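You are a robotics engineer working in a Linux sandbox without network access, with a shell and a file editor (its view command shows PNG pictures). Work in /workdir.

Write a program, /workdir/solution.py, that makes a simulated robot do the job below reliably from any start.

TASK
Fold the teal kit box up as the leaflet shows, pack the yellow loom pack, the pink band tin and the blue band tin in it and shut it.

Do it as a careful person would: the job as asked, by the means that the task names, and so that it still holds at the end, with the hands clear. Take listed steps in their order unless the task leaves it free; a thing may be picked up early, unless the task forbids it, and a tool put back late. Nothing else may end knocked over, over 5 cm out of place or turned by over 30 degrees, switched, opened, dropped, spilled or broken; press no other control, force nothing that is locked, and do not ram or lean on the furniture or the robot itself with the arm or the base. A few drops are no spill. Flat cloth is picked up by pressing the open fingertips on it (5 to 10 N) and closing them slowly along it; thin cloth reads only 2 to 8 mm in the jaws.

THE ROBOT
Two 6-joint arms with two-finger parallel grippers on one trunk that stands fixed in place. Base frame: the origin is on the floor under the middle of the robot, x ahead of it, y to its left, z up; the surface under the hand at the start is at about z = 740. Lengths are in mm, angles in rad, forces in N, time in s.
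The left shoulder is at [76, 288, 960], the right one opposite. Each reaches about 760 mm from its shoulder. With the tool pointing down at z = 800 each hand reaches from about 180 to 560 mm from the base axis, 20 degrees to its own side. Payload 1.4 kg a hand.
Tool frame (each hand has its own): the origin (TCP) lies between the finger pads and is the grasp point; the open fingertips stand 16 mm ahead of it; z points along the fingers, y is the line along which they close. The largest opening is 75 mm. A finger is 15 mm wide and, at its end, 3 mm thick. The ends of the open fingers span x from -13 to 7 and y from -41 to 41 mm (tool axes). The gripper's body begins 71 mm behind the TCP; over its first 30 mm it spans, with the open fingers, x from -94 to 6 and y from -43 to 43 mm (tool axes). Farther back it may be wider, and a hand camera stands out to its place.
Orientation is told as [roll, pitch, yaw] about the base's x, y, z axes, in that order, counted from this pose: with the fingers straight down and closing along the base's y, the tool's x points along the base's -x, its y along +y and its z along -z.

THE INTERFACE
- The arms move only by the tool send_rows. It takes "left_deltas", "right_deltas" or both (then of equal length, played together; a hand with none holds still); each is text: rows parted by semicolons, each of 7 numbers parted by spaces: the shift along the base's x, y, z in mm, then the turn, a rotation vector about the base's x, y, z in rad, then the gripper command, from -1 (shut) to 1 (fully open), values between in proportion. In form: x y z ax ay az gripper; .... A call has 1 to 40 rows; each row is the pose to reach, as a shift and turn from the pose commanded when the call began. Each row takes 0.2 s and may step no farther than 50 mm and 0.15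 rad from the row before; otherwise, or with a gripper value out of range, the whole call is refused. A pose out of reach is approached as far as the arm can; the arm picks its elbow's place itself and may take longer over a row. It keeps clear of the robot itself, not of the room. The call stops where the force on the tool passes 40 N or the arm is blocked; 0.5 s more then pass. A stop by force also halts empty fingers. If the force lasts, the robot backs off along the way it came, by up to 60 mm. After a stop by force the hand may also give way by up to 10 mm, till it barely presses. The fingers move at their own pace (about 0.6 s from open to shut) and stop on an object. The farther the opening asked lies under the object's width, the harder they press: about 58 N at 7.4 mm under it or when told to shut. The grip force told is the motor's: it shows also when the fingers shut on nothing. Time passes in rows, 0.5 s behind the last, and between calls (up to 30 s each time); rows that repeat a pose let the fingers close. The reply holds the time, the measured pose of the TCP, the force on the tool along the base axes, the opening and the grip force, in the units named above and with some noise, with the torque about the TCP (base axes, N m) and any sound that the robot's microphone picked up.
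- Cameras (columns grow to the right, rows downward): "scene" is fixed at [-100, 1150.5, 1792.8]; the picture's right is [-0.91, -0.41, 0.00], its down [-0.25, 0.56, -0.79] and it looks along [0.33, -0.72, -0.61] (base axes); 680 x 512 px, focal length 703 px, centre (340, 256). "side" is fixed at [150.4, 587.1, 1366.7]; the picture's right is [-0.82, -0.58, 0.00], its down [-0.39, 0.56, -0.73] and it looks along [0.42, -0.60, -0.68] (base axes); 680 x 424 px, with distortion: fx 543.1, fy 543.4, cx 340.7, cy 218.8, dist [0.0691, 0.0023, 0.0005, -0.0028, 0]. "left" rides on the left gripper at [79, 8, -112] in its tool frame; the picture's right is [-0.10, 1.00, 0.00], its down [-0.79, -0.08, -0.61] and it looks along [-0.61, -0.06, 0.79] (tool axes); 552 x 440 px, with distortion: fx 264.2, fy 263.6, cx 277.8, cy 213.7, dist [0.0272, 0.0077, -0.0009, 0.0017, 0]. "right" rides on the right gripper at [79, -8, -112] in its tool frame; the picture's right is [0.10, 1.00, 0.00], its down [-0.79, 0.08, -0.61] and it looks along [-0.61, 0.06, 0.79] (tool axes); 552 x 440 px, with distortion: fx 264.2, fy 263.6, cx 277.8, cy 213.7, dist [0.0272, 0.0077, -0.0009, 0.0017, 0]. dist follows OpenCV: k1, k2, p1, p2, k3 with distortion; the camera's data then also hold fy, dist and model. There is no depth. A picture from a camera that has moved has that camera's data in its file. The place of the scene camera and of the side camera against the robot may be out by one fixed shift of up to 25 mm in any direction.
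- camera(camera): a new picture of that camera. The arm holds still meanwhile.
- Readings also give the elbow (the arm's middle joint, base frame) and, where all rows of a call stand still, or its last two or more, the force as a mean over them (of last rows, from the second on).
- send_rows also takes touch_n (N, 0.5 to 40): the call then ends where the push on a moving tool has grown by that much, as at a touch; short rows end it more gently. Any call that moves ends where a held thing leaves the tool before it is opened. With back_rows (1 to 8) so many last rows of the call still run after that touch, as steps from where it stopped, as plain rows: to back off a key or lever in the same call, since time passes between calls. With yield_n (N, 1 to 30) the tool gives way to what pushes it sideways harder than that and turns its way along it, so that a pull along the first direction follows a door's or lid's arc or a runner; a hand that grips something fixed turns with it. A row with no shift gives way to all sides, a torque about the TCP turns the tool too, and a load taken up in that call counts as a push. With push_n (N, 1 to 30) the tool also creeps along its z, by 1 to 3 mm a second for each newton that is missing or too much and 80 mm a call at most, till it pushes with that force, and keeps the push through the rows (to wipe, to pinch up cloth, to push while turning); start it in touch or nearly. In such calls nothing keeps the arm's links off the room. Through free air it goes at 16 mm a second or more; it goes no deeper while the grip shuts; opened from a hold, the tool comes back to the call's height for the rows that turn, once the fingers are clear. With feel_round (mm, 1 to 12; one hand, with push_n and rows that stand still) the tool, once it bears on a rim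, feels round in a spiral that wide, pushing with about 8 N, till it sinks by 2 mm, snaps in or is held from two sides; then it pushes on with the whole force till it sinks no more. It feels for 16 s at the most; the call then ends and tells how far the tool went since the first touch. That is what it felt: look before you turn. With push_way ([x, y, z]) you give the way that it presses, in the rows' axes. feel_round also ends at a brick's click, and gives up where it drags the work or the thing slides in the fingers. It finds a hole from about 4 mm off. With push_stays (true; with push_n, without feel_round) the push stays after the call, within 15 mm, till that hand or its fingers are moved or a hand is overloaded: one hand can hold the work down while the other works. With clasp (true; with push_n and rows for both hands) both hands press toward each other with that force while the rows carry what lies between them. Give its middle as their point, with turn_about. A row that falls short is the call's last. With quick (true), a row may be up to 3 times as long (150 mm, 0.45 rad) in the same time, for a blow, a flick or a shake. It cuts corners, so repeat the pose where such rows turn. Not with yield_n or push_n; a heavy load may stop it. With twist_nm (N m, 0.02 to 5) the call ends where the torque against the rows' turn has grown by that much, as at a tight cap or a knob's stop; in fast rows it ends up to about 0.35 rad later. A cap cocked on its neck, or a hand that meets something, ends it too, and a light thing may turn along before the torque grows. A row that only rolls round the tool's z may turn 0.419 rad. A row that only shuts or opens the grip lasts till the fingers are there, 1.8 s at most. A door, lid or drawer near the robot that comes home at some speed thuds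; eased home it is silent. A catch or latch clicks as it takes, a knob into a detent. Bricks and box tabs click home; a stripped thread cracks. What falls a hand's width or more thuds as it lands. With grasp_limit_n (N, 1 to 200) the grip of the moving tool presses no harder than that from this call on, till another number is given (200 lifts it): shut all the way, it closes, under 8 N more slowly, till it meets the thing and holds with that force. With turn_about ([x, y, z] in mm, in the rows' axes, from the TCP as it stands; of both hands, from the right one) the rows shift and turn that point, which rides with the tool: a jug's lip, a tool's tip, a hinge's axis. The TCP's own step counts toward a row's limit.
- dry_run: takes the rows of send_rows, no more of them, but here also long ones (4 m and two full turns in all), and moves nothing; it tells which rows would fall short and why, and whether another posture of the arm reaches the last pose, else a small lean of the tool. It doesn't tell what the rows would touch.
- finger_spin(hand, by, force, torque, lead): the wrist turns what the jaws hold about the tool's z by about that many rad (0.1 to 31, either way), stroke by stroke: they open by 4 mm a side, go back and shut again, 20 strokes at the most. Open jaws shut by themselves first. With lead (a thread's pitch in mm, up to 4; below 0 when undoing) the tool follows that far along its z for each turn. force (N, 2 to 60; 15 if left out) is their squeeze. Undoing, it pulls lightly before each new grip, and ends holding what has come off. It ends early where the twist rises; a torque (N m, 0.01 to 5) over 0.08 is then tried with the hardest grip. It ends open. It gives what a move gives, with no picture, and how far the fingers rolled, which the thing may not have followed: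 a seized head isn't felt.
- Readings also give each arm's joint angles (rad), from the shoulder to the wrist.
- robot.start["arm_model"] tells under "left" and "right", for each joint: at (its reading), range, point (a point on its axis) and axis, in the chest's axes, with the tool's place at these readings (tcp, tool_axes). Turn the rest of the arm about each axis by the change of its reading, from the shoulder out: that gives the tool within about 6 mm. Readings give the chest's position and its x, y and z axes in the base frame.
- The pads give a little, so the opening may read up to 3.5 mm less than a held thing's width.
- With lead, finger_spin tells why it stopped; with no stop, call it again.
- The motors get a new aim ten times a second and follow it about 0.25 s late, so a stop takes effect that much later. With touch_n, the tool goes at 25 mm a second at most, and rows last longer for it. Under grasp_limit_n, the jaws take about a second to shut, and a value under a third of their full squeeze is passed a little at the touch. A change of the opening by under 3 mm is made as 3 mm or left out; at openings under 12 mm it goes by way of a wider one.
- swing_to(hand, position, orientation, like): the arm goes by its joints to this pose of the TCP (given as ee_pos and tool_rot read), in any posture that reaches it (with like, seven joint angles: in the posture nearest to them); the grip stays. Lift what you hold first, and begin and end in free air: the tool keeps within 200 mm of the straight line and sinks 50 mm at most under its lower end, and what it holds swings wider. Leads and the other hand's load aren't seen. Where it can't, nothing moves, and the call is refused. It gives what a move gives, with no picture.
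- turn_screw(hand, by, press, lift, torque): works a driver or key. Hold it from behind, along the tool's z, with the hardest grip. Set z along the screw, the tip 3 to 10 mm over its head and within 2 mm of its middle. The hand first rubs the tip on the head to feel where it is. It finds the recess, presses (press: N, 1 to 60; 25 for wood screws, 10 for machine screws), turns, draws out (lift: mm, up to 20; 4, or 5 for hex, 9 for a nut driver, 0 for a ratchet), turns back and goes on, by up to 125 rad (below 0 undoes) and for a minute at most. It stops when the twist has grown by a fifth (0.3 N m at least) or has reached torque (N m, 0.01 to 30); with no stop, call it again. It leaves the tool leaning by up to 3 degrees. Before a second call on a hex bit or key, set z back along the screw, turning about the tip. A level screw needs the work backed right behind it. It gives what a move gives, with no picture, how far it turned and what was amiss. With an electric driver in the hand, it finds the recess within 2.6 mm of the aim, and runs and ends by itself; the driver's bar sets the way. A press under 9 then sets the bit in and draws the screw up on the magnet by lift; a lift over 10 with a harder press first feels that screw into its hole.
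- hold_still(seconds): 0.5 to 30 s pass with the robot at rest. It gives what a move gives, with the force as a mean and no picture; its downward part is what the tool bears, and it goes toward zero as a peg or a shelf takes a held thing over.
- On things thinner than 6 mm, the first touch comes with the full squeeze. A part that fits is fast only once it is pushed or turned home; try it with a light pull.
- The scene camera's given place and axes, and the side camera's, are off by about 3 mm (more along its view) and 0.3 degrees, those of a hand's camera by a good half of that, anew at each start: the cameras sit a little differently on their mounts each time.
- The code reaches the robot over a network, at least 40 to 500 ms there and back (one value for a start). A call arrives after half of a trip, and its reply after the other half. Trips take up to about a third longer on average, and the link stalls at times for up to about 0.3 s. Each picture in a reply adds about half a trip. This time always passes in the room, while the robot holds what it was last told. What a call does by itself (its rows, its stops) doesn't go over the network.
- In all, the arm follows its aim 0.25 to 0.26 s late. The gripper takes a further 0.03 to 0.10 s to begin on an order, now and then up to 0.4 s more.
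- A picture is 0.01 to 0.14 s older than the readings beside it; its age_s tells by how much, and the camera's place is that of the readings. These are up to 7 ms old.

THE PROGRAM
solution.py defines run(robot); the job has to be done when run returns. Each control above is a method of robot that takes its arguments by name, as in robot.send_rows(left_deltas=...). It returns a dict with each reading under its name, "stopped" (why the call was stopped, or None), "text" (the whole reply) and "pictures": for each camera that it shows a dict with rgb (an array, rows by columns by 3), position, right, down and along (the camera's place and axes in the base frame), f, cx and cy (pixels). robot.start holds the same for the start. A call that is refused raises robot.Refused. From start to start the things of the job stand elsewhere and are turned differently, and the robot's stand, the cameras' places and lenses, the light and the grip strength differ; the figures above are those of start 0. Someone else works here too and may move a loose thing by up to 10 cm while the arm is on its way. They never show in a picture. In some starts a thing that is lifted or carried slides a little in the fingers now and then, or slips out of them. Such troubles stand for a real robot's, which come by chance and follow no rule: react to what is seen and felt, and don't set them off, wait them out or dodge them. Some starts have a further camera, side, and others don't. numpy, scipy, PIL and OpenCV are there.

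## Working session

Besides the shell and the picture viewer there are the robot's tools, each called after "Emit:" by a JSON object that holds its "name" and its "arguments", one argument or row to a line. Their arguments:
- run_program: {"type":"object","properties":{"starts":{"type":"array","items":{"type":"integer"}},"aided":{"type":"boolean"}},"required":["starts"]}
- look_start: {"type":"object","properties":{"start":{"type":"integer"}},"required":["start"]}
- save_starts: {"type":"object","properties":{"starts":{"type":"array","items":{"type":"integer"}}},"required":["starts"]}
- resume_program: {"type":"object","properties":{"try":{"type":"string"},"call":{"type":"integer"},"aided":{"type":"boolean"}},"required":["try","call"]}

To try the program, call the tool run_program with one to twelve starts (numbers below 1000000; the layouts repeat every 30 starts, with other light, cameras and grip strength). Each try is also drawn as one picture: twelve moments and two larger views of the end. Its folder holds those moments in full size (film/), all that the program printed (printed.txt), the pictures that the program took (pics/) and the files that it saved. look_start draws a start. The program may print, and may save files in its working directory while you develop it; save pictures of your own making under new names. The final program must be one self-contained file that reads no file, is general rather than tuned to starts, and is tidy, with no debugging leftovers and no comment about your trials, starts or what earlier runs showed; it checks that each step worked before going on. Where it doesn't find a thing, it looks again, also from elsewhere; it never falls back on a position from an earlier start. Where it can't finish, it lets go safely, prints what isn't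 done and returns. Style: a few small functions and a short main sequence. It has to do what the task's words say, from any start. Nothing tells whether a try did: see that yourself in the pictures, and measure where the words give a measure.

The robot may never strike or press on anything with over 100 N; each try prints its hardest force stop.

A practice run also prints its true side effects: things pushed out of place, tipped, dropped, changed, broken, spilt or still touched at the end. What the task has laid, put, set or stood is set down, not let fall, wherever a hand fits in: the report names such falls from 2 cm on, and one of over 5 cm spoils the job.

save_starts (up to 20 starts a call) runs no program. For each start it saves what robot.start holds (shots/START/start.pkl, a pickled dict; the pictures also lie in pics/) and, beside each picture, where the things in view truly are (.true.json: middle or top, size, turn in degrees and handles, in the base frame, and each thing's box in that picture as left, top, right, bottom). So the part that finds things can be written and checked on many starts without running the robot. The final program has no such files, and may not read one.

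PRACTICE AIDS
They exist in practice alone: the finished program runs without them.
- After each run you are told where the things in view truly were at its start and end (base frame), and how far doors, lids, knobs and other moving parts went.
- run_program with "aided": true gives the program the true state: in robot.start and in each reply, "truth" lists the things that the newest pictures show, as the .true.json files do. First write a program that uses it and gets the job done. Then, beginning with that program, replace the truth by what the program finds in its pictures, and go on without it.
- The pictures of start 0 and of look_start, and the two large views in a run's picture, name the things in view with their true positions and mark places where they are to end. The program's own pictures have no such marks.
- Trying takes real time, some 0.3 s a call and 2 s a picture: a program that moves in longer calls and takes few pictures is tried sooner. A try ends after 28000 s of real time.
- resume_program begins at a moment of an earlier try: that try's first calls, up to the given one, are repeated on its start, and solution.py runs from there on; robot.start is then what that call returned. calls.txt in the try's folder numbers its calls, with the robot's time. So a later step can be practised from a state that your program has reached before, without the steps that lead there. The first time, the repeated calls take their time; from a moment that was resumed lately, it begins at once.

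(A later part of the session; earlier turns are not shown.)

Emit:
{"name": "run_program", "arguments": {
  "starts": [420,424,425,426,427,428,429,431],
  "aided": true
}}

```text
start 420: the program ran to its end; ended at 858 s after 728 calls; force stops 2, the hardest at 40 N; side effects: none; picture: runs/162_start420/film.png
truly, at the start (base frame, mm): teal kit box middle [397.0, 58.0, 741.0], turned -69.0 degrees; yellow loom pack middle [430.0, -267.0, 759.0], turned -157.0 degrees; teal kit box inside top [401.0, 59.0, 742.0], turned -69.0 degrees; pink band tin middle [371.0, -130.0, 759.0], turned -157.0 degrees; blue band tin middle [401.0, -199.0, 759.0], turned -157.0 degrees; party goods board middle [401.0, -198.0, 745.0], turned -157.0 degrees; teal kit box left front ear middle [290.0, 129.0, 741.0], turned to 0.0 degrees (shut 90.0, open 0.0); teal kit box front wall middle [326.0, 31.0, 741.0], turned to 0.0 degrees (shut 90.0, open 0.0); teal kit box right front ear middle [365.0, -67.0, 741.0], turned to -0.1 degrees (shut 90.0, open 0.0); teal kit box left outer wall middle [357.0, 161.0, 741.0], turned to -0.0 degrees (shut 90.0, open 0.0); teal kit box right inner wall middle [456.0, -96.0, 741.0], turned to -0.0 degrees (shut 90.0, open 0.0); teal kit box left wall top middle [347.0, 187.0, 741.0], turned to 0.0 degrees (shut 90.0, open 0.0); teal kit box right wall top middle [446.0, -71.0, 741.0], turned to -0.0 degrees (shut 90.0, open 0.0); teal kit box left inner wall middle [338.0, 212.0, 741.0], turned to 0.0 degrees (shut 90.0, open 0.0); teal kit box right outer wall middle [437.0, -46.0, 741.0], turned to -0.1 degrees (shut 90.0, open 0.0); teal kit box left back ear middle [429.0, 183.0, 741.0], turned to 0.0 degrees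 (shut 90.0, open 0.0)
truly, at the end (base frame, mm): teal kit box middle [408.0, 58.0, 741.0], turned -91.0 degrees; yellow loom pack middle [408.0, 54.0, 752.0], turned -180.0 degrees; teal kit box inside top [412.0, 58.0, 742.0], turned -91.0 degrees; pink band tin middle [404.0, 103.0, 751.0], turned -49.0 degrees; blue band tin middle [405.0, 11.0, 751.0], turned -37.0 degrees; party goods board middle [401.0, -198.0, 744.0], turned -156.0 degrees; teal kit box left wall top middle [409.0, 142.0, 791.0], turned to 94.9 degrees (shut 90.0, open 0.0); teal kit box right wall top middle [406.0, -26.0, 791.0], turned to 91.5 degrees (shut 90.0, open 0.0); teal kit box left front ear middle [379.0, 142.0, 765.0], turned to 89.4 degrees (shut 90.0, open 0.0); teal kit box right front ear middle [377.0, -25.0, 765.0], turned to 89.4 degrees (shut 90.0, open 0.0); teal kit box left outer wall middle [409.0, 144.0, 766.0], turned to 89.5 degrees (shut 90.0, open 0.0); teal kit box right outer wall middle [406.0, -28.0, 766.0], turned to 89.5 degrees (shut 90.0, open 0.0); teal kit box left inner wall middle [409.0, 139.0, 766.0], turned to 84.2 degrees (shut 90.0, open 0.0); teal kit box left lid wing middle [408.0, 135.0, 771.0], turned to 92.4 degrees (shut 90.0, open 0.0); teal kit box right inner wall middle [406.0, -23.0, 767.0], turned to 87.7 degrees (shut 90.0, open 0.0); teal kit box right lid wing middle [406.0, -18.0, 771.0], turned to 93.2 degrees (shut 90.0, open 0.0)
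truly, parts that move: teal kit box left front ear turns from 90 (shut) to 0 (open) degrees: 0 at the start, 0 to 172 on the way, 89.4 at the end; teal kit box front wall turns from 90 (shut) to 0 (open) degrees: 0 at the start, 0 to 91.1 on the way, 89.4 at the end; teal kit box right front ear turns from 90 (shut) to 0 (open) degrees: -0.1 at the start, -0.1 to 172 on the way, 89.4 at the end; teal kit box left outer wall turns from 90 (shut) to 0 (open) degrees: -0 at the start, -0.1 to 90.5 on the way, 89.5 at the end; teal kit box right inner wall turns from 90 (shut) to 0 (open) degrees: -0 at the start, -0 to 104.8 on the way, 87.7 at the end; teal kit box left wall top turns from 90 (shut) to 0 (open) degrees: 0 at the start, -0.3 to 100.6 on the way, 94.9 at the end; teal kit box right wall top turns from 90 (shut) to 0 (open) degrees: -0 at the start, -0.3 to 100.5 on the way, 91.5 at the end; teal kit box left inner wall turns from 90 (shut) to 0 (open) degrees: 0 at the start, -0.3 to 104.2 on the way, 84.2 at the end
finished
Trying to draw it clear of the goods: stopped in row 12 (left hand): the force on the tool passed its limit at 40 N (the readings are from after the s
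at free_blank:72 drag:51
Trying to fold and lock the right side: stopped in row 3 (left hand): the force on the tool passed its limit at 40 N (the readings are from after the 
at make_side:56 raise_front_wall:127

start 424: the program ran to its end; ended at 980 s after 604 calls; force stops 0; side effects: none; picture: runs/162_start424/film.png
truly, at the start (base frame, mm): teal kit box middle [405.0, 92.0, 741.0], turned -60.0 degrees; yellow loom pack middle [477.0, -282.0, 759.0], turned 165.0 degrees; teal kit box inside top [409.0, 94.0, 742.0], turned -60.0 degrees; pink band tin middle [515.0, -137.0, 759.0], turned 165.0 degrees; blue band tin middle [496.0, -210.0, 758.0], turned 165.0 degrees; teal kit box front wall middle [340.0, 55.0, 741.0], turned to 0.0 degrees (shut 90.0, open 0.0); teal kit box left front ear middle [288.0, 147.0, 741.0], turned to 0.0 degrees (shut 90.0, open 0.0); teal kit box right front ear middle [394.0, -36.0, 741.0], turned to 0.0 degrees (shut 90.0, open 0.0); teal kit box left outer wall middle [350.0, 188.0, 741.0], turned to -0.0 degrees (shut 90.0, open 0.0); teal kit box left wall top middle [336.0, 212.0, 741.0], turned to -0.0 degrees (shut 90.0, open 0.0); teal kit box left inner wall middle [323.0, 235.0, 741.0], turned to -0.0 degrees (shut 90.0, open 0.0); teal kit box right outer wall middle [461.0, -4.0, 741.0], turned to 0.0 degrees (shut 90.0, open 0.0); teal kit box back wall middle [471.0, 130.0, 741.0], turned to -0.1 degrees (shut 90.0, open 0.0); teal kit box right wall top middle [474.0, -28.0, 741.0], turned to -0.1 degrees (shut 90.0, open 0.0); teal kit box left back ear middle [417.0, 221.0, 741.0], turned to -0.0 degrees (shut 90.0, open 0.0); teal kit box right inner wall middle [488.0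, -51.0, 741.0], turned to -0.1 degrees (shut 90.0, open 0.0)
truly, at the end (base frame, mm): teal kit box middle [403.0, 58.0, 741.0], turned -94.0 degrees; yellow loom pack middle [400.0, 56.0, 752.0], turned 177.0 degrees; teal kit box inside top [407.0, 58.0, 742.0], turned -94.0 degrees; pink band tin middle [401.0, 103.0, 751.0], turned -91.0 degrees; blue band tin middle [399.0, 8.0, 751.0], turned -77.0 degrees; teal kit box right wall top middle [396.0, -25.0, 791.0], turned to 94.1 degrees (shut 90.0, open 0.0); teal kit box left wall top middle [409.0, 142.0, 791.0], turned to 95.5 degrees (shut 90.0, open 0.0); teal kit box left front ear middle [379.0, 144.0, 765.0], turned to 89.4 degrees (shut 90.0, open 0.0); teal kit box right front ear middle [367.0, -23.0, 765.0], turned to 89.4 degrees (shut 90.0, open 0.0); teal kit box right outer wall middle [396.0, -28.0, 766.0], turned to 89.5 degrees (shut 90.0, open 0.0); teal kit box left outer wall middle [409.0, 144.0, 766.0], turned to 89.5 degrees (shut 90.0, open 0.0); party goods board middle [495.0, -210.0, 744.0], turned 165.0 degrees; teal kit box right inner wall middle [397.0, -22.0, 766.0], turned to 85.0 degrees (shut 90.0, open 0.0); teal kit box left inner wall middle [408.0, 139.0, 766.0], turned to 83.7 degrees (shut 90.0, open 0.0); teal kit box right lid wing middle [396.0, -18.0, 771.0], turned to 93.4 degrees (shut 90.0, open 0.0); teal kit box left lid wing middle [407.0, 134.0, 771.0], turned to 95.2 degrees (shut 90.0, open 0.0)
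truly, parts that move: teal kit box front wall turns from 90 (shut) to 0 (open) degrees: 0 at the start, 0 to 90.9 on the way, 89.3 at the end; teal kit box left front ear turns from 90 (shut) to 0 (open) degrees: 0 at the start, 0 to 172 on the way, 89.4 at the end; teal kit box right front ear turns from 90 (shut) to 0 (open) degrees: 0 at the start, 0 to 172 on the way, 89.4 at the end; teal kit box left outer wall turns from 90 (shut) to 0 (open) degrees: -0 at the start, -0.1 to 90.5 on the way, 89.5 at the end; teal kit box left wall top turns from 90 (shut) to 0 (open) degrees: -0 at the start, -0.4 to 100.5 on the way, 95.5 at the end; teal kit box left inner wall turns from 90 (shut) to 0 (open) degrees: -0 at the start, -0 to 103 on the way, 83.7 at the end; teal kit box right outer wall turns from 90 (shut) to 0 (open) degrees: 0 at the start, 0 to 90.5 on the way, 89.5 at the end; teal kit box back wall turns from 90 (shut) to 0 (open) degrees: -0.1 at the start, -0.2 to 162.4 on the way, 91.2 at the end
finished

start 425: the program ran to its end; ended at 989 s after 678 calls; force stops 1, the hardest at 40 N; side effects: none; picture: runs/162_start425/film.png
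truly, at the start (base frame, mm): teal kit box middle [448.0, 177.0, 741.0], turned -79.0 degrees; yellow loom pack middle [628.0, -120.0, 758.0], turned -20.0 degrees; teal kit box inside top [452.0, 178.0, 742.0], turned -79.0 degrees; pink band tin middle [577.0, -261.0, 757.0], turned -20.0 degrees; blue band tin middle [602.0, -191.0, 757.0], turned -20.0 degrees; teal kit box front wall middle [374.0, 162.0, 741.0], turned to 0.0 degrees (shut 90.0, open 0.0); teal kit box left front ear middle [354.0, 265.0, 741.0], turned to -0.0 degrees (shut 90.0, open 0.0); teal kit box left outer wall middle [426.0, 285.0, 741.0], turned to -0.0 degrees (shut 90.0, open 0.0); teal kit box right front ear middle [396.0, 59.0, 741.0], turned to -0.0 degrees (shut 90.0, open 0.0); teal kit box left wall top middle [420.0, 312.0, 741.0], turned to -0.0 degrees (shut 90.0, open 0.0); teal kit box left inner wall middle [415.0, 338.0, 741.0], turned to -0.0 degrees (shut 90.0, open 0.0); teal kit box right outer wall middle [470.0, 68.0, 741.0], turned to -0.0 degrees (shut 90.0, open 0.0); teal kit box back wall middle [522.0, 192.0, 741.0], turned to -0.0 degrees (shut 90.0, open 0.0); teal kit box left back ear middle [500.0, 295.0, 741.0], turned to 0.0 degrees (shut 90.0, open 0.0); teal kit box right wall top middle [475.0, 41.0, 741.0], turned to -0.0 degrees (shut 90.0, open 0.0); teal kit box right inner wall middle [481.0, 15.0, 741.0], turned to -0.0 degrees (shut 90.0, open 0.0)
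truly, at the end (base frame, mm): teal kit box middle [398.0, 58.0, 741.0], turned -94.0 degrees; yellow loom pack middle [393.0, 59.0, 752.0], turned -2.0 degrees; teal kit box inside top [402.0, 57.0, 742.0], turned -94.0 degrees; pink band tin middle [398.0, 105.0, 751.0], turned 110.0 degrees; blue band tin middle [397.0, 11.0, 751.0], turned 68.0 degrees; teal kit box right wall top middle [393.0, -26.0, 791.0], turned to 91.5 degrees (shut 90.0, open 0.0); teal kit box left wall top middle [404.0, 141.0, 791.0], turned to 93.7 degrees (shut 90.0, open 0.0); teal kit box left front ear middle [374.0, 143.0, 765.0], turned to 89.4 degrees (shut 90.0, open 0.0); teal kit box right front ear middle [364.0, -24.0, 765.0], turned to 89.4 degrees (shut 90.0, open 0.0); teal kit box right outer wall middle [393.0, -28.0, 766.0], turned to 89.5 degrees (shut 90.0, open 0.0); teal kit box right inner wall middle [393.0, -23.0, 767.0], turned to 87.7 degrees (shut 90.0, open 0.0); teal kit box left outer wall middle [404.0, 143.0, 766.0], turned to 89.5 degrees (shut 90.0, open 0.0); teal kit box right lid wing middle [393.0, -18.0, 771.0], turned to 94.1 degrees (shut 90.0, open 0.0); teal kit box left inner wall middle [403.0, 138.0, 766.0], turned to 85.5 degrees (shut 90.0, open 0.0); teal kit box left lid wing middle [402.0, 134.0, 771.0], turned to 93.2 degrees (shut 90.0, open 0.0); teal kit box right back ear middle [422.0, -28.0, 764.0], turned to 89.4 degrees (shut 90.0, open 0.0)
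truly, parts that move: teal kit box front wall turns from 90 (shut) to 0 (open) degrees: 0 at the start, 0 to 93.5 on the way, 89.4 at the end; teal kit box left front ear turns from 90 (shut) to 0 (open) degrees: -0 at the start, -0 to 172 on the way, 89.4 at the end; teal kit box left outer wall turns from 90 (shut) to 0 (open) degrees: -0 at the start, -0 to 90.5 on the way, 89.5 at the end; teal kit box right front ear turns from 90 (shut) to 0 (open) degrees: -0 at the start, -0 to 172 on the way, 89.4 at the end; teal kit box left wall top turns from 90 (shut) to 0 (open) degrees: -0 at the start, -0 to 100.7 on the way, 93.7 at the end; teal kit box left inner wall turns from 90 (shut) to 0 (open) degrees: -0 at the start, -0 to 105.8 on the way, 85.5 at the end; teal kit box right outer wall turns from 90 (shut) to 0 (open) degrees: -0 at the start, -0 to 90.6 on the way, 89.5 at the end; teal kit box back wall turns from 90 (shut) to 0 (open) degrees: -0 at the start, -0 to 157.3 on the way, 91.1 at the end
finished
Trying to fold and lock the right side: stopped in row 4 (right hand): the force on the tool passed its limit at 40 N (the readings are from after the
at make_side:56 raise_front_wall:129 clamp:89
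at pack:96 take:118

start 426: the program ran to its end; ended at 942 s after 642 calls; force stops 0; side effects: none; picture: runs/162_start426/film.png
truly, at the start (base frame, mm): teal kit box middle [297.0, 91.0, 741.0], turned -100.0 degrees; yellow loom pack middle [249.0, -148.0, 760.0], turned 22.0 degrees; teal kit box inside top [301.0, 90.0, 742.0], turned -100.0 degrees; pink band tin middle [305.0, -287.0, 758.0], turned 22.0 degrees; blue band tin middle [277.0, -218.0, 759.0], turned 22.0 degrees; party goods board middle [277.0, -217.0, 745.0], turned 22.0 degrees; teal kit box front wall middle [222.0, 104.0, 741.0], turned to -0.0 degrees (shut 90.0, open 0.0); teal kit box right inner wall middle [269.0, -72.0, 741.0], turned to -0.1 degrees (shut 90.0, open 0.0); teal kit box right outer wall middle [278.0, -18.0, 741.0], turned to 0.1 degrees (shut 90.0, open 0.0); teal kit box right front ear middle [206.0, -1.0, 741.0], turned to 0.0 degrees (shut 90.0, open 0.0); teal kit box back wall middle [372.0, 78.0, 741.0], turned to 0.0 degrees (shut 90.0, open 0.0); teal kit box right wall top middle [274.0, -45.0, 741.0], turned to -0.1 degrees (shut 90.0, open 0.0); teal kit box right back ear middle [353.0, -25.0, 741.0], turned to 0.0 degrees (shut 90.0, open 0.0); teal kit box left front ear middle [241.0, 207.0, 741.0], turned to -0.0 degrees (shut 90.0, open 0.0); teal kit box left outer wall middle [316.0, 200.0, 741.0], turned to -0.0 degrees (shut 90.0, open 0.0); teal kit box right lid wing middle [431.0, -29.0, 741.0], turned to 0.0 degrees (shut 90.0, open 0.0)
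truly, at the end (base frame, mm): teal kit box middle [400.0, 56.0, 741.0], turned -94.0 degrees; yellow loom pack middle [406.0, 57.0, 752.0], turned -2.0 degrees; teal kit box inside top [404.0, 56.0, 742.0], turned -94.0 degrees; pink band tin middle [397.0, 105.0, 751.0], turned 157.0 degrees; blue band tin middle [396.0, 13.0, 751.0], turned 169.0 degrees; party goods board middle [277.0, -217.0, 744.0], turned 22.0 degrees; teal kit box right wall top middle [395.0, -28.0, 791.0], turned to 90.7 degrees (shut 90.0, open 0.0); teal kit box left wall top middle [405.0, 140.0, 791.0], turned to 95.2 degrees (shut 90.0, open 0.0); teal kit box right front ear middle [365.0, -26.0, 765.0], turned to 89.4 degrees (shut 90.0, open 0.0); teal kit box left front ear middle [376.0, 141.0, 765.0], turned to 89.4 degrees (shut 90.0, open 0.0); teal kit box right outer wall middle [395.0, -30.0, 766.0], turned to 89.5 degrees (shut 90.0, open 0.0); teal kit box right inner wall middle [395.0, -25.0, 767.0], turned to 88.5 degrees (shut 90.0, open 0.0); teal kit box right lid wing middle [394.0, -20.0, 771.0], turned to 95.1 degrees (shut 90.0, open 0.0); teal kit box left outer wall middle [405.0, 142.0, 766.0], turned to 89.5 degrees (shut 90.0, open 0.0); teal kit box left inner wall middle [405.0, 137.0, 766.0], turned to 83.9 degrees (shut 90.0, open 0.0); teal kit box left lid wing middle [404.0, 132.0, 771.0], turned to 94.3 degrees (shut 90.0, open 0.0)
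truly, parts that move: teal kit box front wall turns from 90 (shut) to 0 (open) degrees: -0 at the start, -0 to 92.1 on the way, 89.3 at the end; teal kit box right inner wall turns from 90 (shut) to 0 (open) degrees: -0.1 at the start, -0.1 to 102.9 on the way, 88.5 at the end; teal kit box right outer wall turns from 90 (shut) to 0 (open) degrees: 0.1 at the start, 0 to 90.5 on the way, 89.5 at the end; teal kit box right front ear turns from 90 (shut) to 0 (open) degrees: 0 at the start, 0 to 172 on the way, 89.4 at the end; teal kit box back wall turns from 90 (shut) to 0 (open) degrees: 0 at the start, 0 to 162.7 on the way, 91.2 at the end; teal kit box right wall top turns from 90 (shut) to 0 (open) degrees: -0.1 at the start, -0.4 to 100.5 on the way, 90.7 at the end; teal kit box right back ear turns from 90 (shut) to 0 (open) degrees: 0 at the start, -61.8 to 172 on the way, 89.4 at the end; teal kit box left front ear turns from 90 (shut) to 0 (open) degrees: -0 at the start, -0 to 172 on the way, 89.4 at the end
finished

start 427: the program ran to its end; ended at 901 s after 625 calls; force stops 0; side effects: none; picture: runs/162_start427/film.png
truly, at the start (base frame, mm): teal kit box middle [294.0, 234.0, 741.0], turned -97.0 degrees; yellow loom pack middle [476.0, -275.0, 758.0], turned -136.0 degrees; teal kit box inside top [298.0, 234.0, 742.0], turned -97.0 degrees; pink band tin middle [373.0, -166.0, 757.0], turned -136.0 degrees; blue band tin middle [424.0, -221.0, 757.0], turned -136.0 degrees; teal kit box right outer wall middle [280.0, 124.0, 741.0], turned to -0.0 degrees (shut 90.0, open 0.0); teal kit box right wall top middle [276.0, 97.0, 741.0], turned to -0.0 degrees (shut 90.0, open 0.0); teal kit box right back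 ear middle [354.0, 120.0, 741.0], turned to 0.0 degrees (shut 90.0, open 0.0); teal kit box right inner wall middle [273.0, 71.0, 741.0], turned to -0.0 degrees (shut 90.0, open 0.0); teal kit box right front ear middle [207.0, 139.0, 741.0], turned to -0.0 degrees (shut 90.0, open 0.0); teal kit box back wall middle [369.0, 225.0, 741.0], turned to -0.0 degrees (shut 90.0, open 0.0); teal kit box front wall middle [219.0, 244.0, 741.0], turned to 0.0 degrees (shut 90.0, open 0.0); teal kit box right lid wing middle [433.0, 120.0, 741.0], turned to 0.0 degrees (shut 90.0, open 0.0); teal kit box lid middle [443.0, 215.0, 741.0], turned to -0.0 degrees (shut 90.0, open 0.0); teal kit box left outer wall middle [307.0, 344.0, 741.0], turned to -0.0 degrees (shut 90.0, open 0.0); teal kit box left back ear middle [381.0, 330.0, 741.0], turned to 0.0 degrees (shut 90.0, open 0.0)
truly, at the end (base frame, mm): teal kit box middle [402.0, 58.0, 741.0], turned -95.0 degrees; yellow loom pack middle [400.0, 57.0, 752.0], turned 175.0 degrees; teal kit box inside top [406.0, 58.0, 742.0], turned -95.0 degrees; pink band tin middle [401.0, 103.0, 751.0], turned -20.0 degrees; blue band tin middle [398.0, 8.0, 751.0], turned -20.0 degrees; party goods board middle [425.0, -221.0, 744.0], turned -136.0 degrees; teal kit box right wall top middle [394.0, -25.0, 791.0], turned to 94.0 degrees (shut 90.0, open 0.0); teal kit box left wall top middle [409.0, 142.0, 791.0], turned to 95.5 degrees (shut 90.0, open 0.0); teal kit box right front ear middle [365.0, -22.0, 765.0], turned to 89.4 degrees (shut 90.0, open 0.0); teal kit box left front ear middle [380.0, 144.0, 765.0], turned to 89.4 degrees (shut 90.0, open 0.0); teal kit box right outer wall middle [394.0, -27.0, 766.0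], turned to 89.5 degrees (shut 90.0, open 0.0); teal kit box right inner wall middle [394.0, -22.0, 766.0], turned to 85.2 degrees (shut 90.0, open 0.0); teal kit box right lid wing middle [394.0, -17.0, 771.0], turned to 94.9 degrees (shut 90.0, open 0.0); teal kit box left outer wall middle [409.0, 144.0, 766.0], turned to 89.5 degrees (shut 90.0, open 0.0); teal kit box left inner wall middle [409.0, 139.0, 766.0], turned to 83.7 degrees (shut 90.0, open 0.0); teal kit box left lid wing middle [407.0, 134.0, 771.0], turned to 94.2 degrees (shut 90.0, open 0.0)
truly, parts that move: teal kit box right outer wall turns from 90 (shut) to 0 (open) degrees: -0 at the start, -0 to 90.5 on the way, 89.5 at the end; teal kit box right wall top turns from 90 (shut) to 0 (open) degrees: -0 at the start, -0.4 to 100.4 on the way, 94 at the end; teal kit box right back ear turns from 90 (shut) to 0 (open) degrees: 0 at the start, -54.8 to 172 on the way, 89.5 at the end; teal kit box right inner wall turns from 90 (shut) to 0 (open) degrees: -0 at the start, -0 to 101.8 on the way, 85.2 at the end; teal kit box right front ear turns from 90 (shut) to 0 (open) degrees: -0 at the start, -0 to 172 on the way, 89.4 at the end; teal kit box back wall turns from 90 (shut) to 0 (open) degrees: -0 at the start, -0 to 160.9 on the way, 91.2 at the end; teal kit box front wall turns from 90 (shut) to 0 (open) degrees: 0 at the start, 0 to 93.6 on the way, 89.3 at the end; teal kit box right lid wing turns from 90 (shut) to 0 (open) degrees: 0 at the start, -0.2 to 172 on the way, 94.9 at the end
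finished
at pack:96 take:114

start 428: the program ran to its end; ended at 766 s after 585 calls; force stops 0; side effects: none; picture: runs/162_start428/film.png
truly, at the start (base frame, mm): teal kit box middle [395.0, 168.0, 741.0], turned -71.0 degrees; yellow loom pack middle [550.0, -297.0, 758.0], turned -121.0 degrees; teal kit box inside top [399.0, 169.0, 742.0], turned -71.0 degrees; pink band tin middle [421.0, -220.0, 757.0], turned -121.0 degrees; blue band tin middle [486.0, -259.0, 757.0], turned -121.0 degrees; party goods board middle [486.0, -259.0, 744.0], turned -121.0 degrees; teal kit box right front ear middle [358.0, 44.0, 741.0], turned to -0.0 degrees (shut 90.0, open 0.0); teal kit box front wall middle [323.0, 144.0, 741.0], turned to 0.0 degrees (shut 90.0, open 0.0); teal kit box right outer wall middle [430.0, 63.0, 741.0], turned to -0.0 degrees (shut 90.0, open 0.0); teal kit box right inner wall middle [447.0, 11.0, 741.0], turned to -0.0 degrees (shut 90.0, open 0.0); teal kit box right wall top middle [439.0, 37.0, 741.0], turned to -0.0 degrees (shut 90.0, open 0.0); teal kit box left front ear middle [291.0, 244.0, 741.0], turned to -0.0 degrees (shut 90.0, open 0.0); teal kit box right back ear middle [499.0, 91.0, 741.0], turned to 0.0 degrees (shut 90.0, open 0.0); teal kit box left outer wall middle [359.0, 273.0, 741.0], turned to -0.0 degrees (shut 90.0, open 0.0); teal kit box back wall middle [467.0, 192.0, 741.0], turned to -0.0 degrees (shut 90.0, open 0.0); teal kit box left wall top middle [351.0, 299.0, 741.0], turned to -0.0 degrees (shut 90.0, open 0.0)
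truly, at the end (base frame, mm): teal kit box middle [395.0, 60.0, 741.0], turned -93.0 degrees; yellow loom pack middle [395.0, 59.0, 752.0], turned 179.0 degrees; teal kit box inside top [399.0, 60.0, 742.0], turned -93.0 degrees; pink band tin middle [394.0, 105.0, 751.0], turned -1.0 degrees; blue band tin middle [395.0, 12.0, 751.0], turned -3.0 degrees; teal kit box right wall top middle [392.0, -24.0, 791.0], turned to 91.9 degrees (shut 90.0, open 0.0); teal kit box left wall top middle [399.0, 144.0, 791.0], turned to 94.0 degrees (shut 90.0, open 0.0); teal kit box left front ear middle [370.0, 145.0, 765.0], turned to 89.4 degrees (shut 90.0, open 0.0); teal kit box right front ear middle [362.0, -22.0, 765.0], turned to 89.4 degrees (shut 90.0, open 0.0); teal kit box right outer wall middle [392.0, -26.0, 766.0], turned to 89.5 degrees (shut 90.0, open 0.0); teal kit box left outer wall middle [399.0, 146.0, 766.0], turned to 89.5 degrees (shut 90.0, open 0.0); teal kit box right inner wall middle [392.0, -21.0, 767.0], turned to 87.3 degrees (shut 90.0, open 0.0); teal kit box right lid wing middle [391.0, -16.0, 771.0], turned to 94.3 degrees (shut 90.0, open 0.0); party goods board middle [486.0, -259.0, 744.0], turned -121.0 degrees; teal kit box left inner wall middle [399.0, 141.0, 766.0], turned to 85.2 degrees (shut 90.0, open 0.0); teal kit box left lid wing middle [398.0, 137.0, 771.0], turned to 92.9 degrees (shut 90.0, open 0.0)
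truly, parts that move: teal kit box right front ear turns from 90 (shut) to 0 (open) degrees: -0 at the start, -0 to 172 on the way, 89.4 at the end; teal kit box front wall turns from 90 (shut) to 0 (open) degrees: 0 at the start, 0 to 90.7 on the way, 89.3 at the end; teal kit box right outer wall turns from 90 (shut) to 0 (open) degrees: -0 at the start, -0 to 90.5 on the way, 89.5 at the end; teal kit box right inner wall turns from 90 (shut) to 0 (open) degrees: -0 at the start, -0 to 104.5 on the way, 87.3 at the end; teal kit box right wall top turns from 90 (shut) to 0 (open) degrees: -0 at the start, -0.3 to 100.5 on the way, 91.9 at the end; teal kit box left front ear turns from 90 (shut) to 0 (open) degrees: -0 at the start, -0 to 172 on the way, 89.4 at the end; teal kit box right back ear turns from 90 (shut) to 0 (open) degrees: 0 at the start, -39.7 to 172 on the way, 89.4 at the end; teal kit box left outer wall turns from 90 (shut) to 0 (open) degrees: -0 at the start, -0 to 90.5 on the way, 89.5 at the end
finished

start 429: the program ran to its end; ended at 887 s after 652 calls; force stops 0; side effects: none; picture: runs/162_start429/film.png
truly, at the start (base frame, mm): teal kit box middle [286.0, 107.0, 741.0], turned -75.0 degrees; yellow loom pack middle [292.0, -330.0, 758.0], turned 171.0 degrees; teal kit box inside top [290.0, 108.0, 742.0], turned -75.0 degrees; pink band tin middle [316.0, -181.0, 757.0], turned 171.0 degrees; blue band tin middle [304.0, -256.0, 757.0], turned 171.0 degrees; party goods board middle [304.0, -256.0, 744.0], turned 171.0 degrees; teal kit box front wall middle [213.0, 88.0, 741.0], turned to 0.0 degrees (shut 90.0, open 0.0); teal kit box right outer wall middle [315.0, 0.0, 741.0], turned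 to -0.0 degrees (shut 90.0, open 0.0); teal kit box right front ear middle [242.0, -14.0, 741.0], turned to -0.0 degrees (shut 90.0, open 0.0); teal kit box right wall top middle [322.0, -26.0, 741.0], turned to -0.0 degrees (shut 90.0, open 0.0); teal kit box back wall middle [360.0, 127.0, 741.0], turned to -0.0 degrees (shut 90.0, open 0.0); teal kit box right back ear middle [386.0, 25.0, 741.0], turned to 0.0 degrees (shut 90.0, open 0.0); teal kit box right inner wall middle [329.0, -52.0, 741.0], turned to -0.0 degrees (shut 90.0, open 0.0); teal kit box left front ear middle [187.0, 190.0, 741.0], turned to -0.0 degrees (shut 90.0, open 0.0); teal kit box left outer wall middle [257.0, 214.0, 741.0], turned to -0.0 degrees (shut 90.0, open 0.0); teal kit box left back ear middle [331.0, 228.0, 741.0], turned to 0.0 degrees (shut 90.0, open 0.0)
truly, at the end (base frame, mm): teal kit box middle [393.0, 59.0, 741.0], turned -94.0 degrees; yellow loom pack middle [393.0, 61.0, 752.0], turned 177.0 degrees; teal kit box inside top [397.0, 59.0, 742.0], turned -94.0 degrees; pink band tin middle [392.0, 105.0, 751.0], turned -55.0 degrees; blue band tin middle [390.0, 14.0, 751.0], turned -72.0 degrees; party goods board middle [304.0, -256.0, 744.0], turned 171.0 degrees; teal kit box right wall top middle [387.0, -24.0, 791.0], turned to 94.1 degrees (shut 90.0, open 0.0); teal kit box left wall top middle [399.0, 143.0, 791.0], turned to 95.2 degrees (shut 90.0, open 0.0); teal kit box right front ear middle [358.0, -22.0, 765.0], turned to 89.4 degrees (shut 90.0, open 0.0); teal kit box left front ear middle [370.0, 145.0, 765.0], turned to 89.4 degrees (shut 90.0, open 0.0); teal kit box right outer wall middle [387.0, -27.0, 766.0], turned to 89.5 degrees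 (shut 90.0, open 0.0); teal kit box right inner wall middle [387.0, -22.0, 766.0], turned to 85.1 degrees (shut 90.0, open 0.0); teal kit box right lid wing middle [387.0, -17.0, 771.0], turned to 94.9 degrees (shut 90.0, open 0.0); teal kit box left outer wall middle [399.0, 145.0, 766.0], turned to 89.5 degrees (shut 90.0, open 0.0); teal kit box left inner wall middle [399.0, 140.0, 766.0], turned to 83.9 degrees (shut 90.0, open 0.0); teal kit box left lid wing middle [398.0, 135.0, 771.0], turned to 94.2 degrees (shut 90.0, open 0.0)
truly, parts that move: teal kit box front wall turns from 90 (shut) to 0 (open) degrees: 0 at the start, 0 to 93.1 on the way, 89.3 at the end; teal kit box right outer wall turns from 90 (shut) to 0 (open) degrees: -0 at the start, -0 to 90.5 on the way, 89.5 at the end; teal kit box right front ear turns from 90 (shut) to 0 (open) degrees: -0 at the start, -0 to 172 on the way, 89.4 at the end; teal kit box right wall top turns from 90 (shut) to 0 (open) degrees: -0 at the start, -0.4 to 100.3 on the way, 94.1 at the end; teal kit box back wall turns from 90 (shut) to 0 (open) degrees: -0 at the start, -0 to 156.9 on the way, 91.2 at the end; teal kit box right back ear turns from 90 (shut) to 0 (open) degrees: 0 at the start, -40.6 to 172 on the way, 89.5 at the end; teal kit box right inner wall turns from 90 (shut) to 0 (open) degrees: -0 at the start, -0 to 101.4 on the way, 85.1 at the end; teal kit box left front ear turns from 90 (shut) to 0 (open) degrees: -0 at the start, -0 to 172 on the way, 89.4 at the end
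finished
Trying to fold the lid's left wing: the fold stands at 12 degrees
at fold_wing:80 check:10

start 431: the program ran to its end; ended at 908 s after 598 calls; force stops 0; side effects: none; picture: runs/162_start431/film.png
truly, at the start (base frame, mm): teal kit box middle [436.0, 145.0, 741.0], turned -78.0 degrees; yellow loom pack middle [426.0, -85.0, 760.0], turned 16.0 degrees; teal kit box inside top [440.0, 145.0, 742.0], turned -78.0 degrees; pink band tin middle [467.0, -229.0, 758.0], turned 16.0 degrees; blue band tin middle [447.0, -157.0, 759.0], turned 16.0 degrees; teal kit box front wall middle [362.0, 128.0, 741.0], turned to 0.0 degrees (shut 90.0, open 0.0); teal kit box left front ear middle [340.0, 232.0, 741.0], turned to -0.0 degrees (shut 90.0, open 0.0); teal kit box right front ear middle [385.0, 26.0, 741.0], turned to -0.0 degrees (shut 90.0, open 0.0); teal kit box left outer wall middle [412.0, 253.0, 741.0], turned to -0.0 degrees (shut 90.0, open 0.0); party goods board middle [447.0, -157.0, 745.0], turned 16.0 degrees; teal kit box right outer wall middle [459.0, 36.0, 741.0], turned to 0.0 degrees (shut 90.0, open 0.0); teal kit box left wall top middle [406.0, 280.0, 741.0], turned to -0.0 degrees (shut 90.0, open 0.0); teal kit box right wall top middle [465.0, 9.0, 741.0], turned to -0.1 degrees (shut 90.0, open 0.0); teal kit box back wall middle [510.0, 161.0, 741.0], turned to -0.0 degrees (shut 90.0, open 0.0); teal kit box left inner wall middle [400.0, 306.0, 741.0], turned to -0.0 degrees (shut 90.0, open 0.0); teal kit box right inner wall middle [471.0, -17.0, 741.0], turned to -0.0 degrees (shut 90.0, open 0.0)
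truly, at the end (base frame, mm): teal kit box middle [398.0, 82.0, 741.0], turned -93.0 degrees; yellow loom pack middle [399.0, 80.0, 752.0], turned -2.0 degrees; teal kit box inside top [402.0, 82.0, 742.0], turned -93.0 degrees; pink band tin middle [398.0, 127.0, 751.0], turned 135.0 degrees; blue band tin middle [396.0, 36.0, 751.0], turned 118.0 degrees; party goods board middle [447.0, -157.0, 744.0], turned 16.0 degrees; teal kit box right wall top middle [394.0, -2.0, 791.0], turned to 90.9 degrees (shut 90.0, open 0.0); teal kit box left wall top middle [402.0, 166.0, 791.0], turned to 95.2 degrees (shut 90.0, open 0.0); teal kit box right front ear middle [365.0, 0.0, 765.0], turned to 89.4 degrees (shut 90.0, open 0.0); teal kit box left front ear middle [373.0, 167.0, 765.0], turned to 89.4 degrees (shut 90.0, open 0.0); teal kit box right outer wall middle [394.0, -4.0, 766.0], turned to 89.5 degrees (shut 90.0, open 0.0); teal kit box left outer wall middle [402.0, 168.0, 766.0], turned to 89.5 degrees (shut 90.0, open 0.0); teal kit box right inner wall middle [394.0, 1.0, 767.0], turned to 88.3 degrees (shut 90.0, open 0.0); teal kit box right lid wing middle [394.0, 6.0, 771.0], turned to 94.4 degrees (shut 90.0, open 0.0); teal kit box left inner wall middle [402.0, 163.0, 766.0], turned to 83.9 degrees (shut 90.0, open 0.0); teal kit box left lid wing middle [401.0, 158.0, 771.0], turned to 94.3 degrees (shut 90.0, open 0.0)
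truly, parts that move: teal kit box front wall turns from 90 (shut) to 0 (open) degrees: 0 at the start, 0 to 90.5 on the way, 89.3 at the end; teal kit box left front ear turns from 90 (shut) to 0 (open) degrees: -0 at the start, -0 to 172 on the way, 89.4 at the end; teal kit box right front ear turns from 90 (shut) to 0 (open) degrees: -0 at the start, -0 to 172 on the way, 89.4 at the end; teal kit box left outer wall turns from 90 (shut) to 0 (open) degrees: -0 at the start, -0.1 to 90.6 on the way, 89.5 at the end; teal kit box right outer wall turns from 90 (shut) to 0 (open) degrees: 0 at the start, 0 to 90.5 on the way, 89.5 at the end; teal kit box left wall top turns from 90 (shut) to 0 (open) degrees: -0 at the start, -0 to 100.5 on the way, 95.2 at the end; teal kit box right wall top turns from 90 (shut) to 0 (open) degrees: -0.1 at the start, -0.3 to 100.5 on the way, 90.9 at the end; teal kit box back wall turns from 90 (shut) to 0 (open) degrees: -0 at the start, -0 to 161.2 on the way, 91.2 at the end
finished
```

```bash
cd /workdir; for s in 420 424 428; do echo == $s; sed -n '/#13/,$p' runs/162_start$s/log.txt | cut -c1-175 | sed 's/ bw=9[0-9]//; s/ fw=[0-9]*//; s/ [lr]\(be\|fe\|iw\|ow\|wt\)=[0-9]*//g' | grep -v let_go; done
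```

```text
== 420
blue 0.73 in box at [46.3  1.2] 88 [644] #13
agreeing 361 {} [649] box [-0.  1.  0.] 0 tilt 0 llw=92 rlw=93
agreeing 211 {} [662] box [1. 1. 0.] -1 tilt 0 bw=89 llw=92 rlw=93
[664] > shut_lid
[664] > catch_tuck
[666] catch_tuck:80 r aim [ 32.  109.3 102.5] at [ 30.3 111.9 104.3] F [-0.2  0.4  0.1] w 70.1
[667] box [1. 1. 0.] -1 tilt 0 bw=89 l=-43 llw=92 rlw=93 tf=71
[669] catch_tuck:82 r aim [ 32.   -9.  151.3] at [ 32.2 -11.3 150.6] F [ 0.4 -2.2 -0.3] w 70.1
[670] box [1. 1. 0.] -1 tilt 0 l=20 llw=92 rlw=93 tf=70
[672] catch_tuck:83 r aim [ 32.    5.  143.6] at [ 33.3  -0.3 144.5] F [-0.2 -1.6 -0.7] w 38.2
[673] box [ 2. -0.  0.] -2 tilt 0 l=21 llw=92 rlw=93 tf=68
[675] catch_tuck:86 r aim [ 32.    6.9 129.8] at [ 35.2  -4.  125.3] F [-0.1  0.2 -2.3] w 32.4
[676] box [ 2. -0.  0.] -2 tilt 0 l=32 llw=92 rlw=93 tf=98
[678] catch_tuck:86 r aim [ 32.    1.6 121.7] at [ 37.5 -16.1 111.5] F [ 0.1  1.4 -2.6] w 26.6
[679] box [ 2. -0.  0.] -2 tilt 0 l=45 llw=92 rlw=93 tf=108
[681] catch_tuck:86 r aim [ 32.   -2.8 113.6] at [ 37.8 -25.3  98.5] F [-0.1  2.4 -2.4] w 19.2
[682] box [ 2. -0.  0.] -2 tilt 0 l=57 llw=92 rlw=93 tf=125
[684] shut_lid:98 r aim [ 32.   -2.8 113.6] at [ 37.3 -25.7  98.9] F [ 0.2  1.8 -1.6] w 19.2
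[685] box [ 2. -0.  0.] -2 tilt 0 l=57 llw=92 rlw=93 tf=125
[689] shut_lid:101 r aim [ 32.  -20.3  92.7] at [ 40.1 -29.   80. ] F [-0.3  0.4 -1.8] w 19.0
[690] box [ 4. 15.  0.] -1 tilt 0 l=71 llw=92 rlw=93 tf=102
[692] shut_lid:101 r aim [ 32.  -22.1  89.5] at [ 39.9 -30.1  77.1] F [-1.   1.1 -2.2] w 19.0
[693] box [ 4. 15.  0.] -1 tilt 0 l=72 llw=92 rlw=93 tf=101
[695] shut_lid:101 r aim [ 32.  -23.7  86.3] at [ 40.2 -31.2  72.6] F [-0.5  0.5 -1.1] w 19.0
[696] box [ 4. 15.  0.] -1 tilt 0 l=75 llw=92 rlw=93 tf=100
[698] shut_lid:104 r aim [ 32.  -37.5  53.5] at [ 39.2 -40.   54.7] F [-2.8  0.1 -9.7] w 33.8
[699] box [ 3. 14.  0.] -2 tilt 0 l=91 llw=92 rlw=93 tf=88
[701] shut_lid:107 r aim [ 32.  -37.3 108.8] at [ 33.1 -37.1 108. ] F [-0.1  0.1 -0.3] w 34.1
[702] box [ 3. 15.  0.] -2 tilt 0 l=91 rlw=93 tf=88
agreeing 215 {'l': 89} [707] box [-1.  0.  0.] 0 tilt 0 l=91 rlw=93 tf=88
agreeing 218 {'l': 90} [718] box [-1.  0.  0.] 0 tilt 0 l=91 rlw=93 tf=88
== 424
blue 0.75 in box at [50.1  2. ] 87 [520] #13
agreeing 382 {} [525] box [-1.  1.  0.] 0 tilt 0 llw=94 rlw=93
agreeing 180 {} [538] box [1. 1. 0.] 0 tilt 0 bw=89 llw=94 rlw=93
[540] > shut_lid
[540] > catch_tuck
[542] catch_tuck:80 r aim [ 32.  111.6 100. ] at [ 32.  112.7 101.3] F [-0.4  0.3 -0.2] w 69.7
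[543] box [0. 1. 0.] 0 tilt 0 bw=89 l=-45 llw=94 rlw=93 tf=74
[545] catch_tuck:82 r aim [ 32.   -9.  151.3] at [ 32.1 -10.7 150.3] F [ 0.1 -1.7 -0.2] w 69.8
[546] box [0. 1. 0.] 0 tilt 0 l=20 llw=94 rlw=93 tf=74
[548] catch_tuck:83 r aim [ 32.    5.  143.6] at [ 33.   -0.4 144.5] F [-0.4 -1.2 -0.6] w 38.3
[549] box [ 1. -0.  0.] -1 tilt 0 l=21 llw=94 rlw=93 tf=72
[551] catch_tuck:86 r aim [ 32.    6.9 129.8] at [ 33.9  -2.9 126.4] F [ 0.1 -0.1 -2.2] w 32.4
[552] box [ 1. -0.  0.] -1 tilt 0 l=30 llw=94 rlw=93 tf=94
[554] catch_tuck:86 r aim [ 32.    1.6 121.7] at [ 35.9 -15.1 110.7] F [ 0.8  1.1 -2. ] w 26.8
[555] box [ 1. -0.  0.] -1 tilt 0 l=44 llw=94 rlw=93 tf=111
[557] catch_tuck:86 r aim [ 32.   -2.8 113.6] at [ 36.5 -21.8 100.7] F [ 0.2  1.9 -2.5] w 18.5
[558] box [ 1. -0.  0.] -1 tilt 0 l=53 llw=94 rlw=93 tf=130
[560] shut_lid:98 r aim [ 32.   -2.8 113.6] at [ 36.3 -22.1 100.8] F [ 0.6  1.  -1.6] w 18.6
[561] box [ 1. -0.  0.] -1 tilt 0 l=53 llw=94 rlw=93 tf=130
[565] shut_lid:101 r aim [ 32.  -20.3  92.7] at [ 38.9 -29.7  79.5] F [ 0.4  0.2 -1.1] w 18.5
[566] box [ 7. 10.  0.] -4 tilt 0 l=69 llw=95 rlw=93 tf=123
[568] shut_lid:101 r aim [ 32.  -22.1  89.5] at [ 39.5 -30.9  75.5] F [ 0.6  0.3 -0.6] w 18.6
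[569] box [ 7. 10.  0.] -4 tilt 0 l=71 llw=95 rlw=93 tf=122
[571] shut_lid:101 r aim [ 32.  -23.7  86.3] at [ 40.3 -31.7  71.6] F [ 1.6 -0.7  0.3] w 18.6
[572] box [ 7. 10.  0.] -4 tilt 0 l=74 llw=95 rlw=93 tf=122
[574] shut_lid:104 r aim [ 32.  -37.5  53.5] at [ 37.6 -38.5  54. ] F [-2.3  0.3 -9.5] w 34.0
[575] box [ 5. 10.  0.] -4 tilt 0 l=91 llw=95 rlw=93 tf=88
[577] shut_lid:107 r aim [ 32.  -37.3 108.8] at [ 32.8 -37.5 108.5] F [ 0.1  0.  -0.4] w 34.2
[578] box [ 4. 11.  0.] -4 tilt 0 l=91 rlw=93 tf=88
agreeing 217 {'l': 90} [583] box [-1.  1.  0.] 0 tilt 0 l=91 rlw=93 tf=88
agreeing 209 {'l': 89} [594] box [-0.  2.  0.] 0 tilt 0 l=91 rlw=93 tf=88
== 428
blue 0.77 in box at [48.2  3.7] 87 [501] #13
agreeing 393 {} [506] box [-1. -1.  0.] -1 tilt 0 llw=92 rlw=94
agreeing 181 {} [519] box [1. 1. 0.] -1 tilt 0 bw=89 llw=92 rlw=94
[521] > shut_lid
[521] > catch_tuck
[523] catch_tuck:80 r aim [ 32.  108.9 103. ] at [ 31.8 109.1 104.4] F [-0.1  0.  -0.4] w 70.1
[524] box [1. 1. 0.] -1 tilt 0 bw=89 l=-43 llw=92 rlw=94 tf=71
[526] catch_tuck:82 r aim [ 32.   -9.  151.3] at [ 32.   -9.2 150.3] F [ 0.4 -2.4 -0.2] w 70.1
[527] box [1. 1. 0.] -1 tilt 0 l=19 llw=92 rlw=94 tf=70
[529] catch_tuck:83 r aim [ 32.    5.  143.6] at [ 32.    1.2 145.3] F [ 0.  -1.8 -0.3] w 37.7
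[530] box [ 2. -1.  0.] -2 tilt 0 l=19 llw=92 rlw=94 tf=69
[532] catch_tuck:86 r aim [ 32.    6.9 129.8] at [ 33.3  -1.9 127.3] F [ 0.2 -0.3 -1.9] w 31.9
[533] box [ 2. -1.  0.] -2 tilt 0 l=29 llw=92 rlw=94 tf=94
[535] catch_tuck:86 r aim [ 32.    1.6 121.7] at [ 35.  -14.1 110. ] F [ 1.6  0.5 -0.5] w 25.0
[536] box [ 2. -1.  0.] -2 tilt 0 l=44 llw=92 rlw=94 tf=120
[538] catch_tuck:86 r aim [ 32.   -2.8 113.6] at [ 36.5 -19.8 101.9] F [ 0.2  1.6 -2.7] w 19.0
[539] box [ 2. -1.  0.] -2 tilt 0 l=52 llw=92 rlw=94 tf=131
[541] shut_lid:98 r aim [ 32.   -2.8 113.6] at [ 36.  -20.4 102.1] F [ 0.5  0.8 -1.5] w 19.0
[542] box [ 2. -1.  0.] -2 tilt 0 l=52 llw=92 rlw=94 tf=131
[546] shut_lid:101 r aim [ 32.  -20.3  92.7] at [ 39.7 -29.5  80.1] F [-0.2  0.6 -2.1] w 19.2
[547] box [7. 8. 0.] -4 tilt 0 l=68 llw=93 rlw=94 tf=123
[549] shut_lid:101 r aim [ 32.  -22.1  89.5] at [ 39.6 -31.   76.2] F [-0.2  0.5 -1.4] w 19.2
[550] box [7. 8. 0.] -4 tilt 0 l=70 llw=93 rlw=94 tf=123
[552] shut_lid:101 r aim [ 32.  -23.7  86.3] at [ 39.4 -32.4  72.8] F [ 0.4  0.  -1.1] w 19.2
[553] box [7. 8. 0.] -4 tilt 0 l=72 llw=93 rlw=94 tf=122
[555] shut_lid:104 r aim [ 32.  -37.5  53.5] at [ 40.  -39.8  53.6] F [-3.   0.2 -9.6] w 34.6
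[556] box [7. 8. 0.] -4 tilt 0 l=91 llw=93 rlw=94 tf=88
[558] shut_lid:107 r aim [ 32.  -37.3 108.8] at [ 32.  -38.  107.4] F [ 1.1 -0.7  0.8] w 34.8
[559] box [5. 9. 0.] -4 tilt 0 l=91 rlw=94 tf=88
agreeing 229 {'l': 84} [564] box [-1. -1.  0.] -1 tilt 0 l=91 rlw=94 tf=88
agreeing 242 {'l': 84} [575] box [-0. -1.  0.] -1 tilt 0 l=91 rlw=94 tf=88
```

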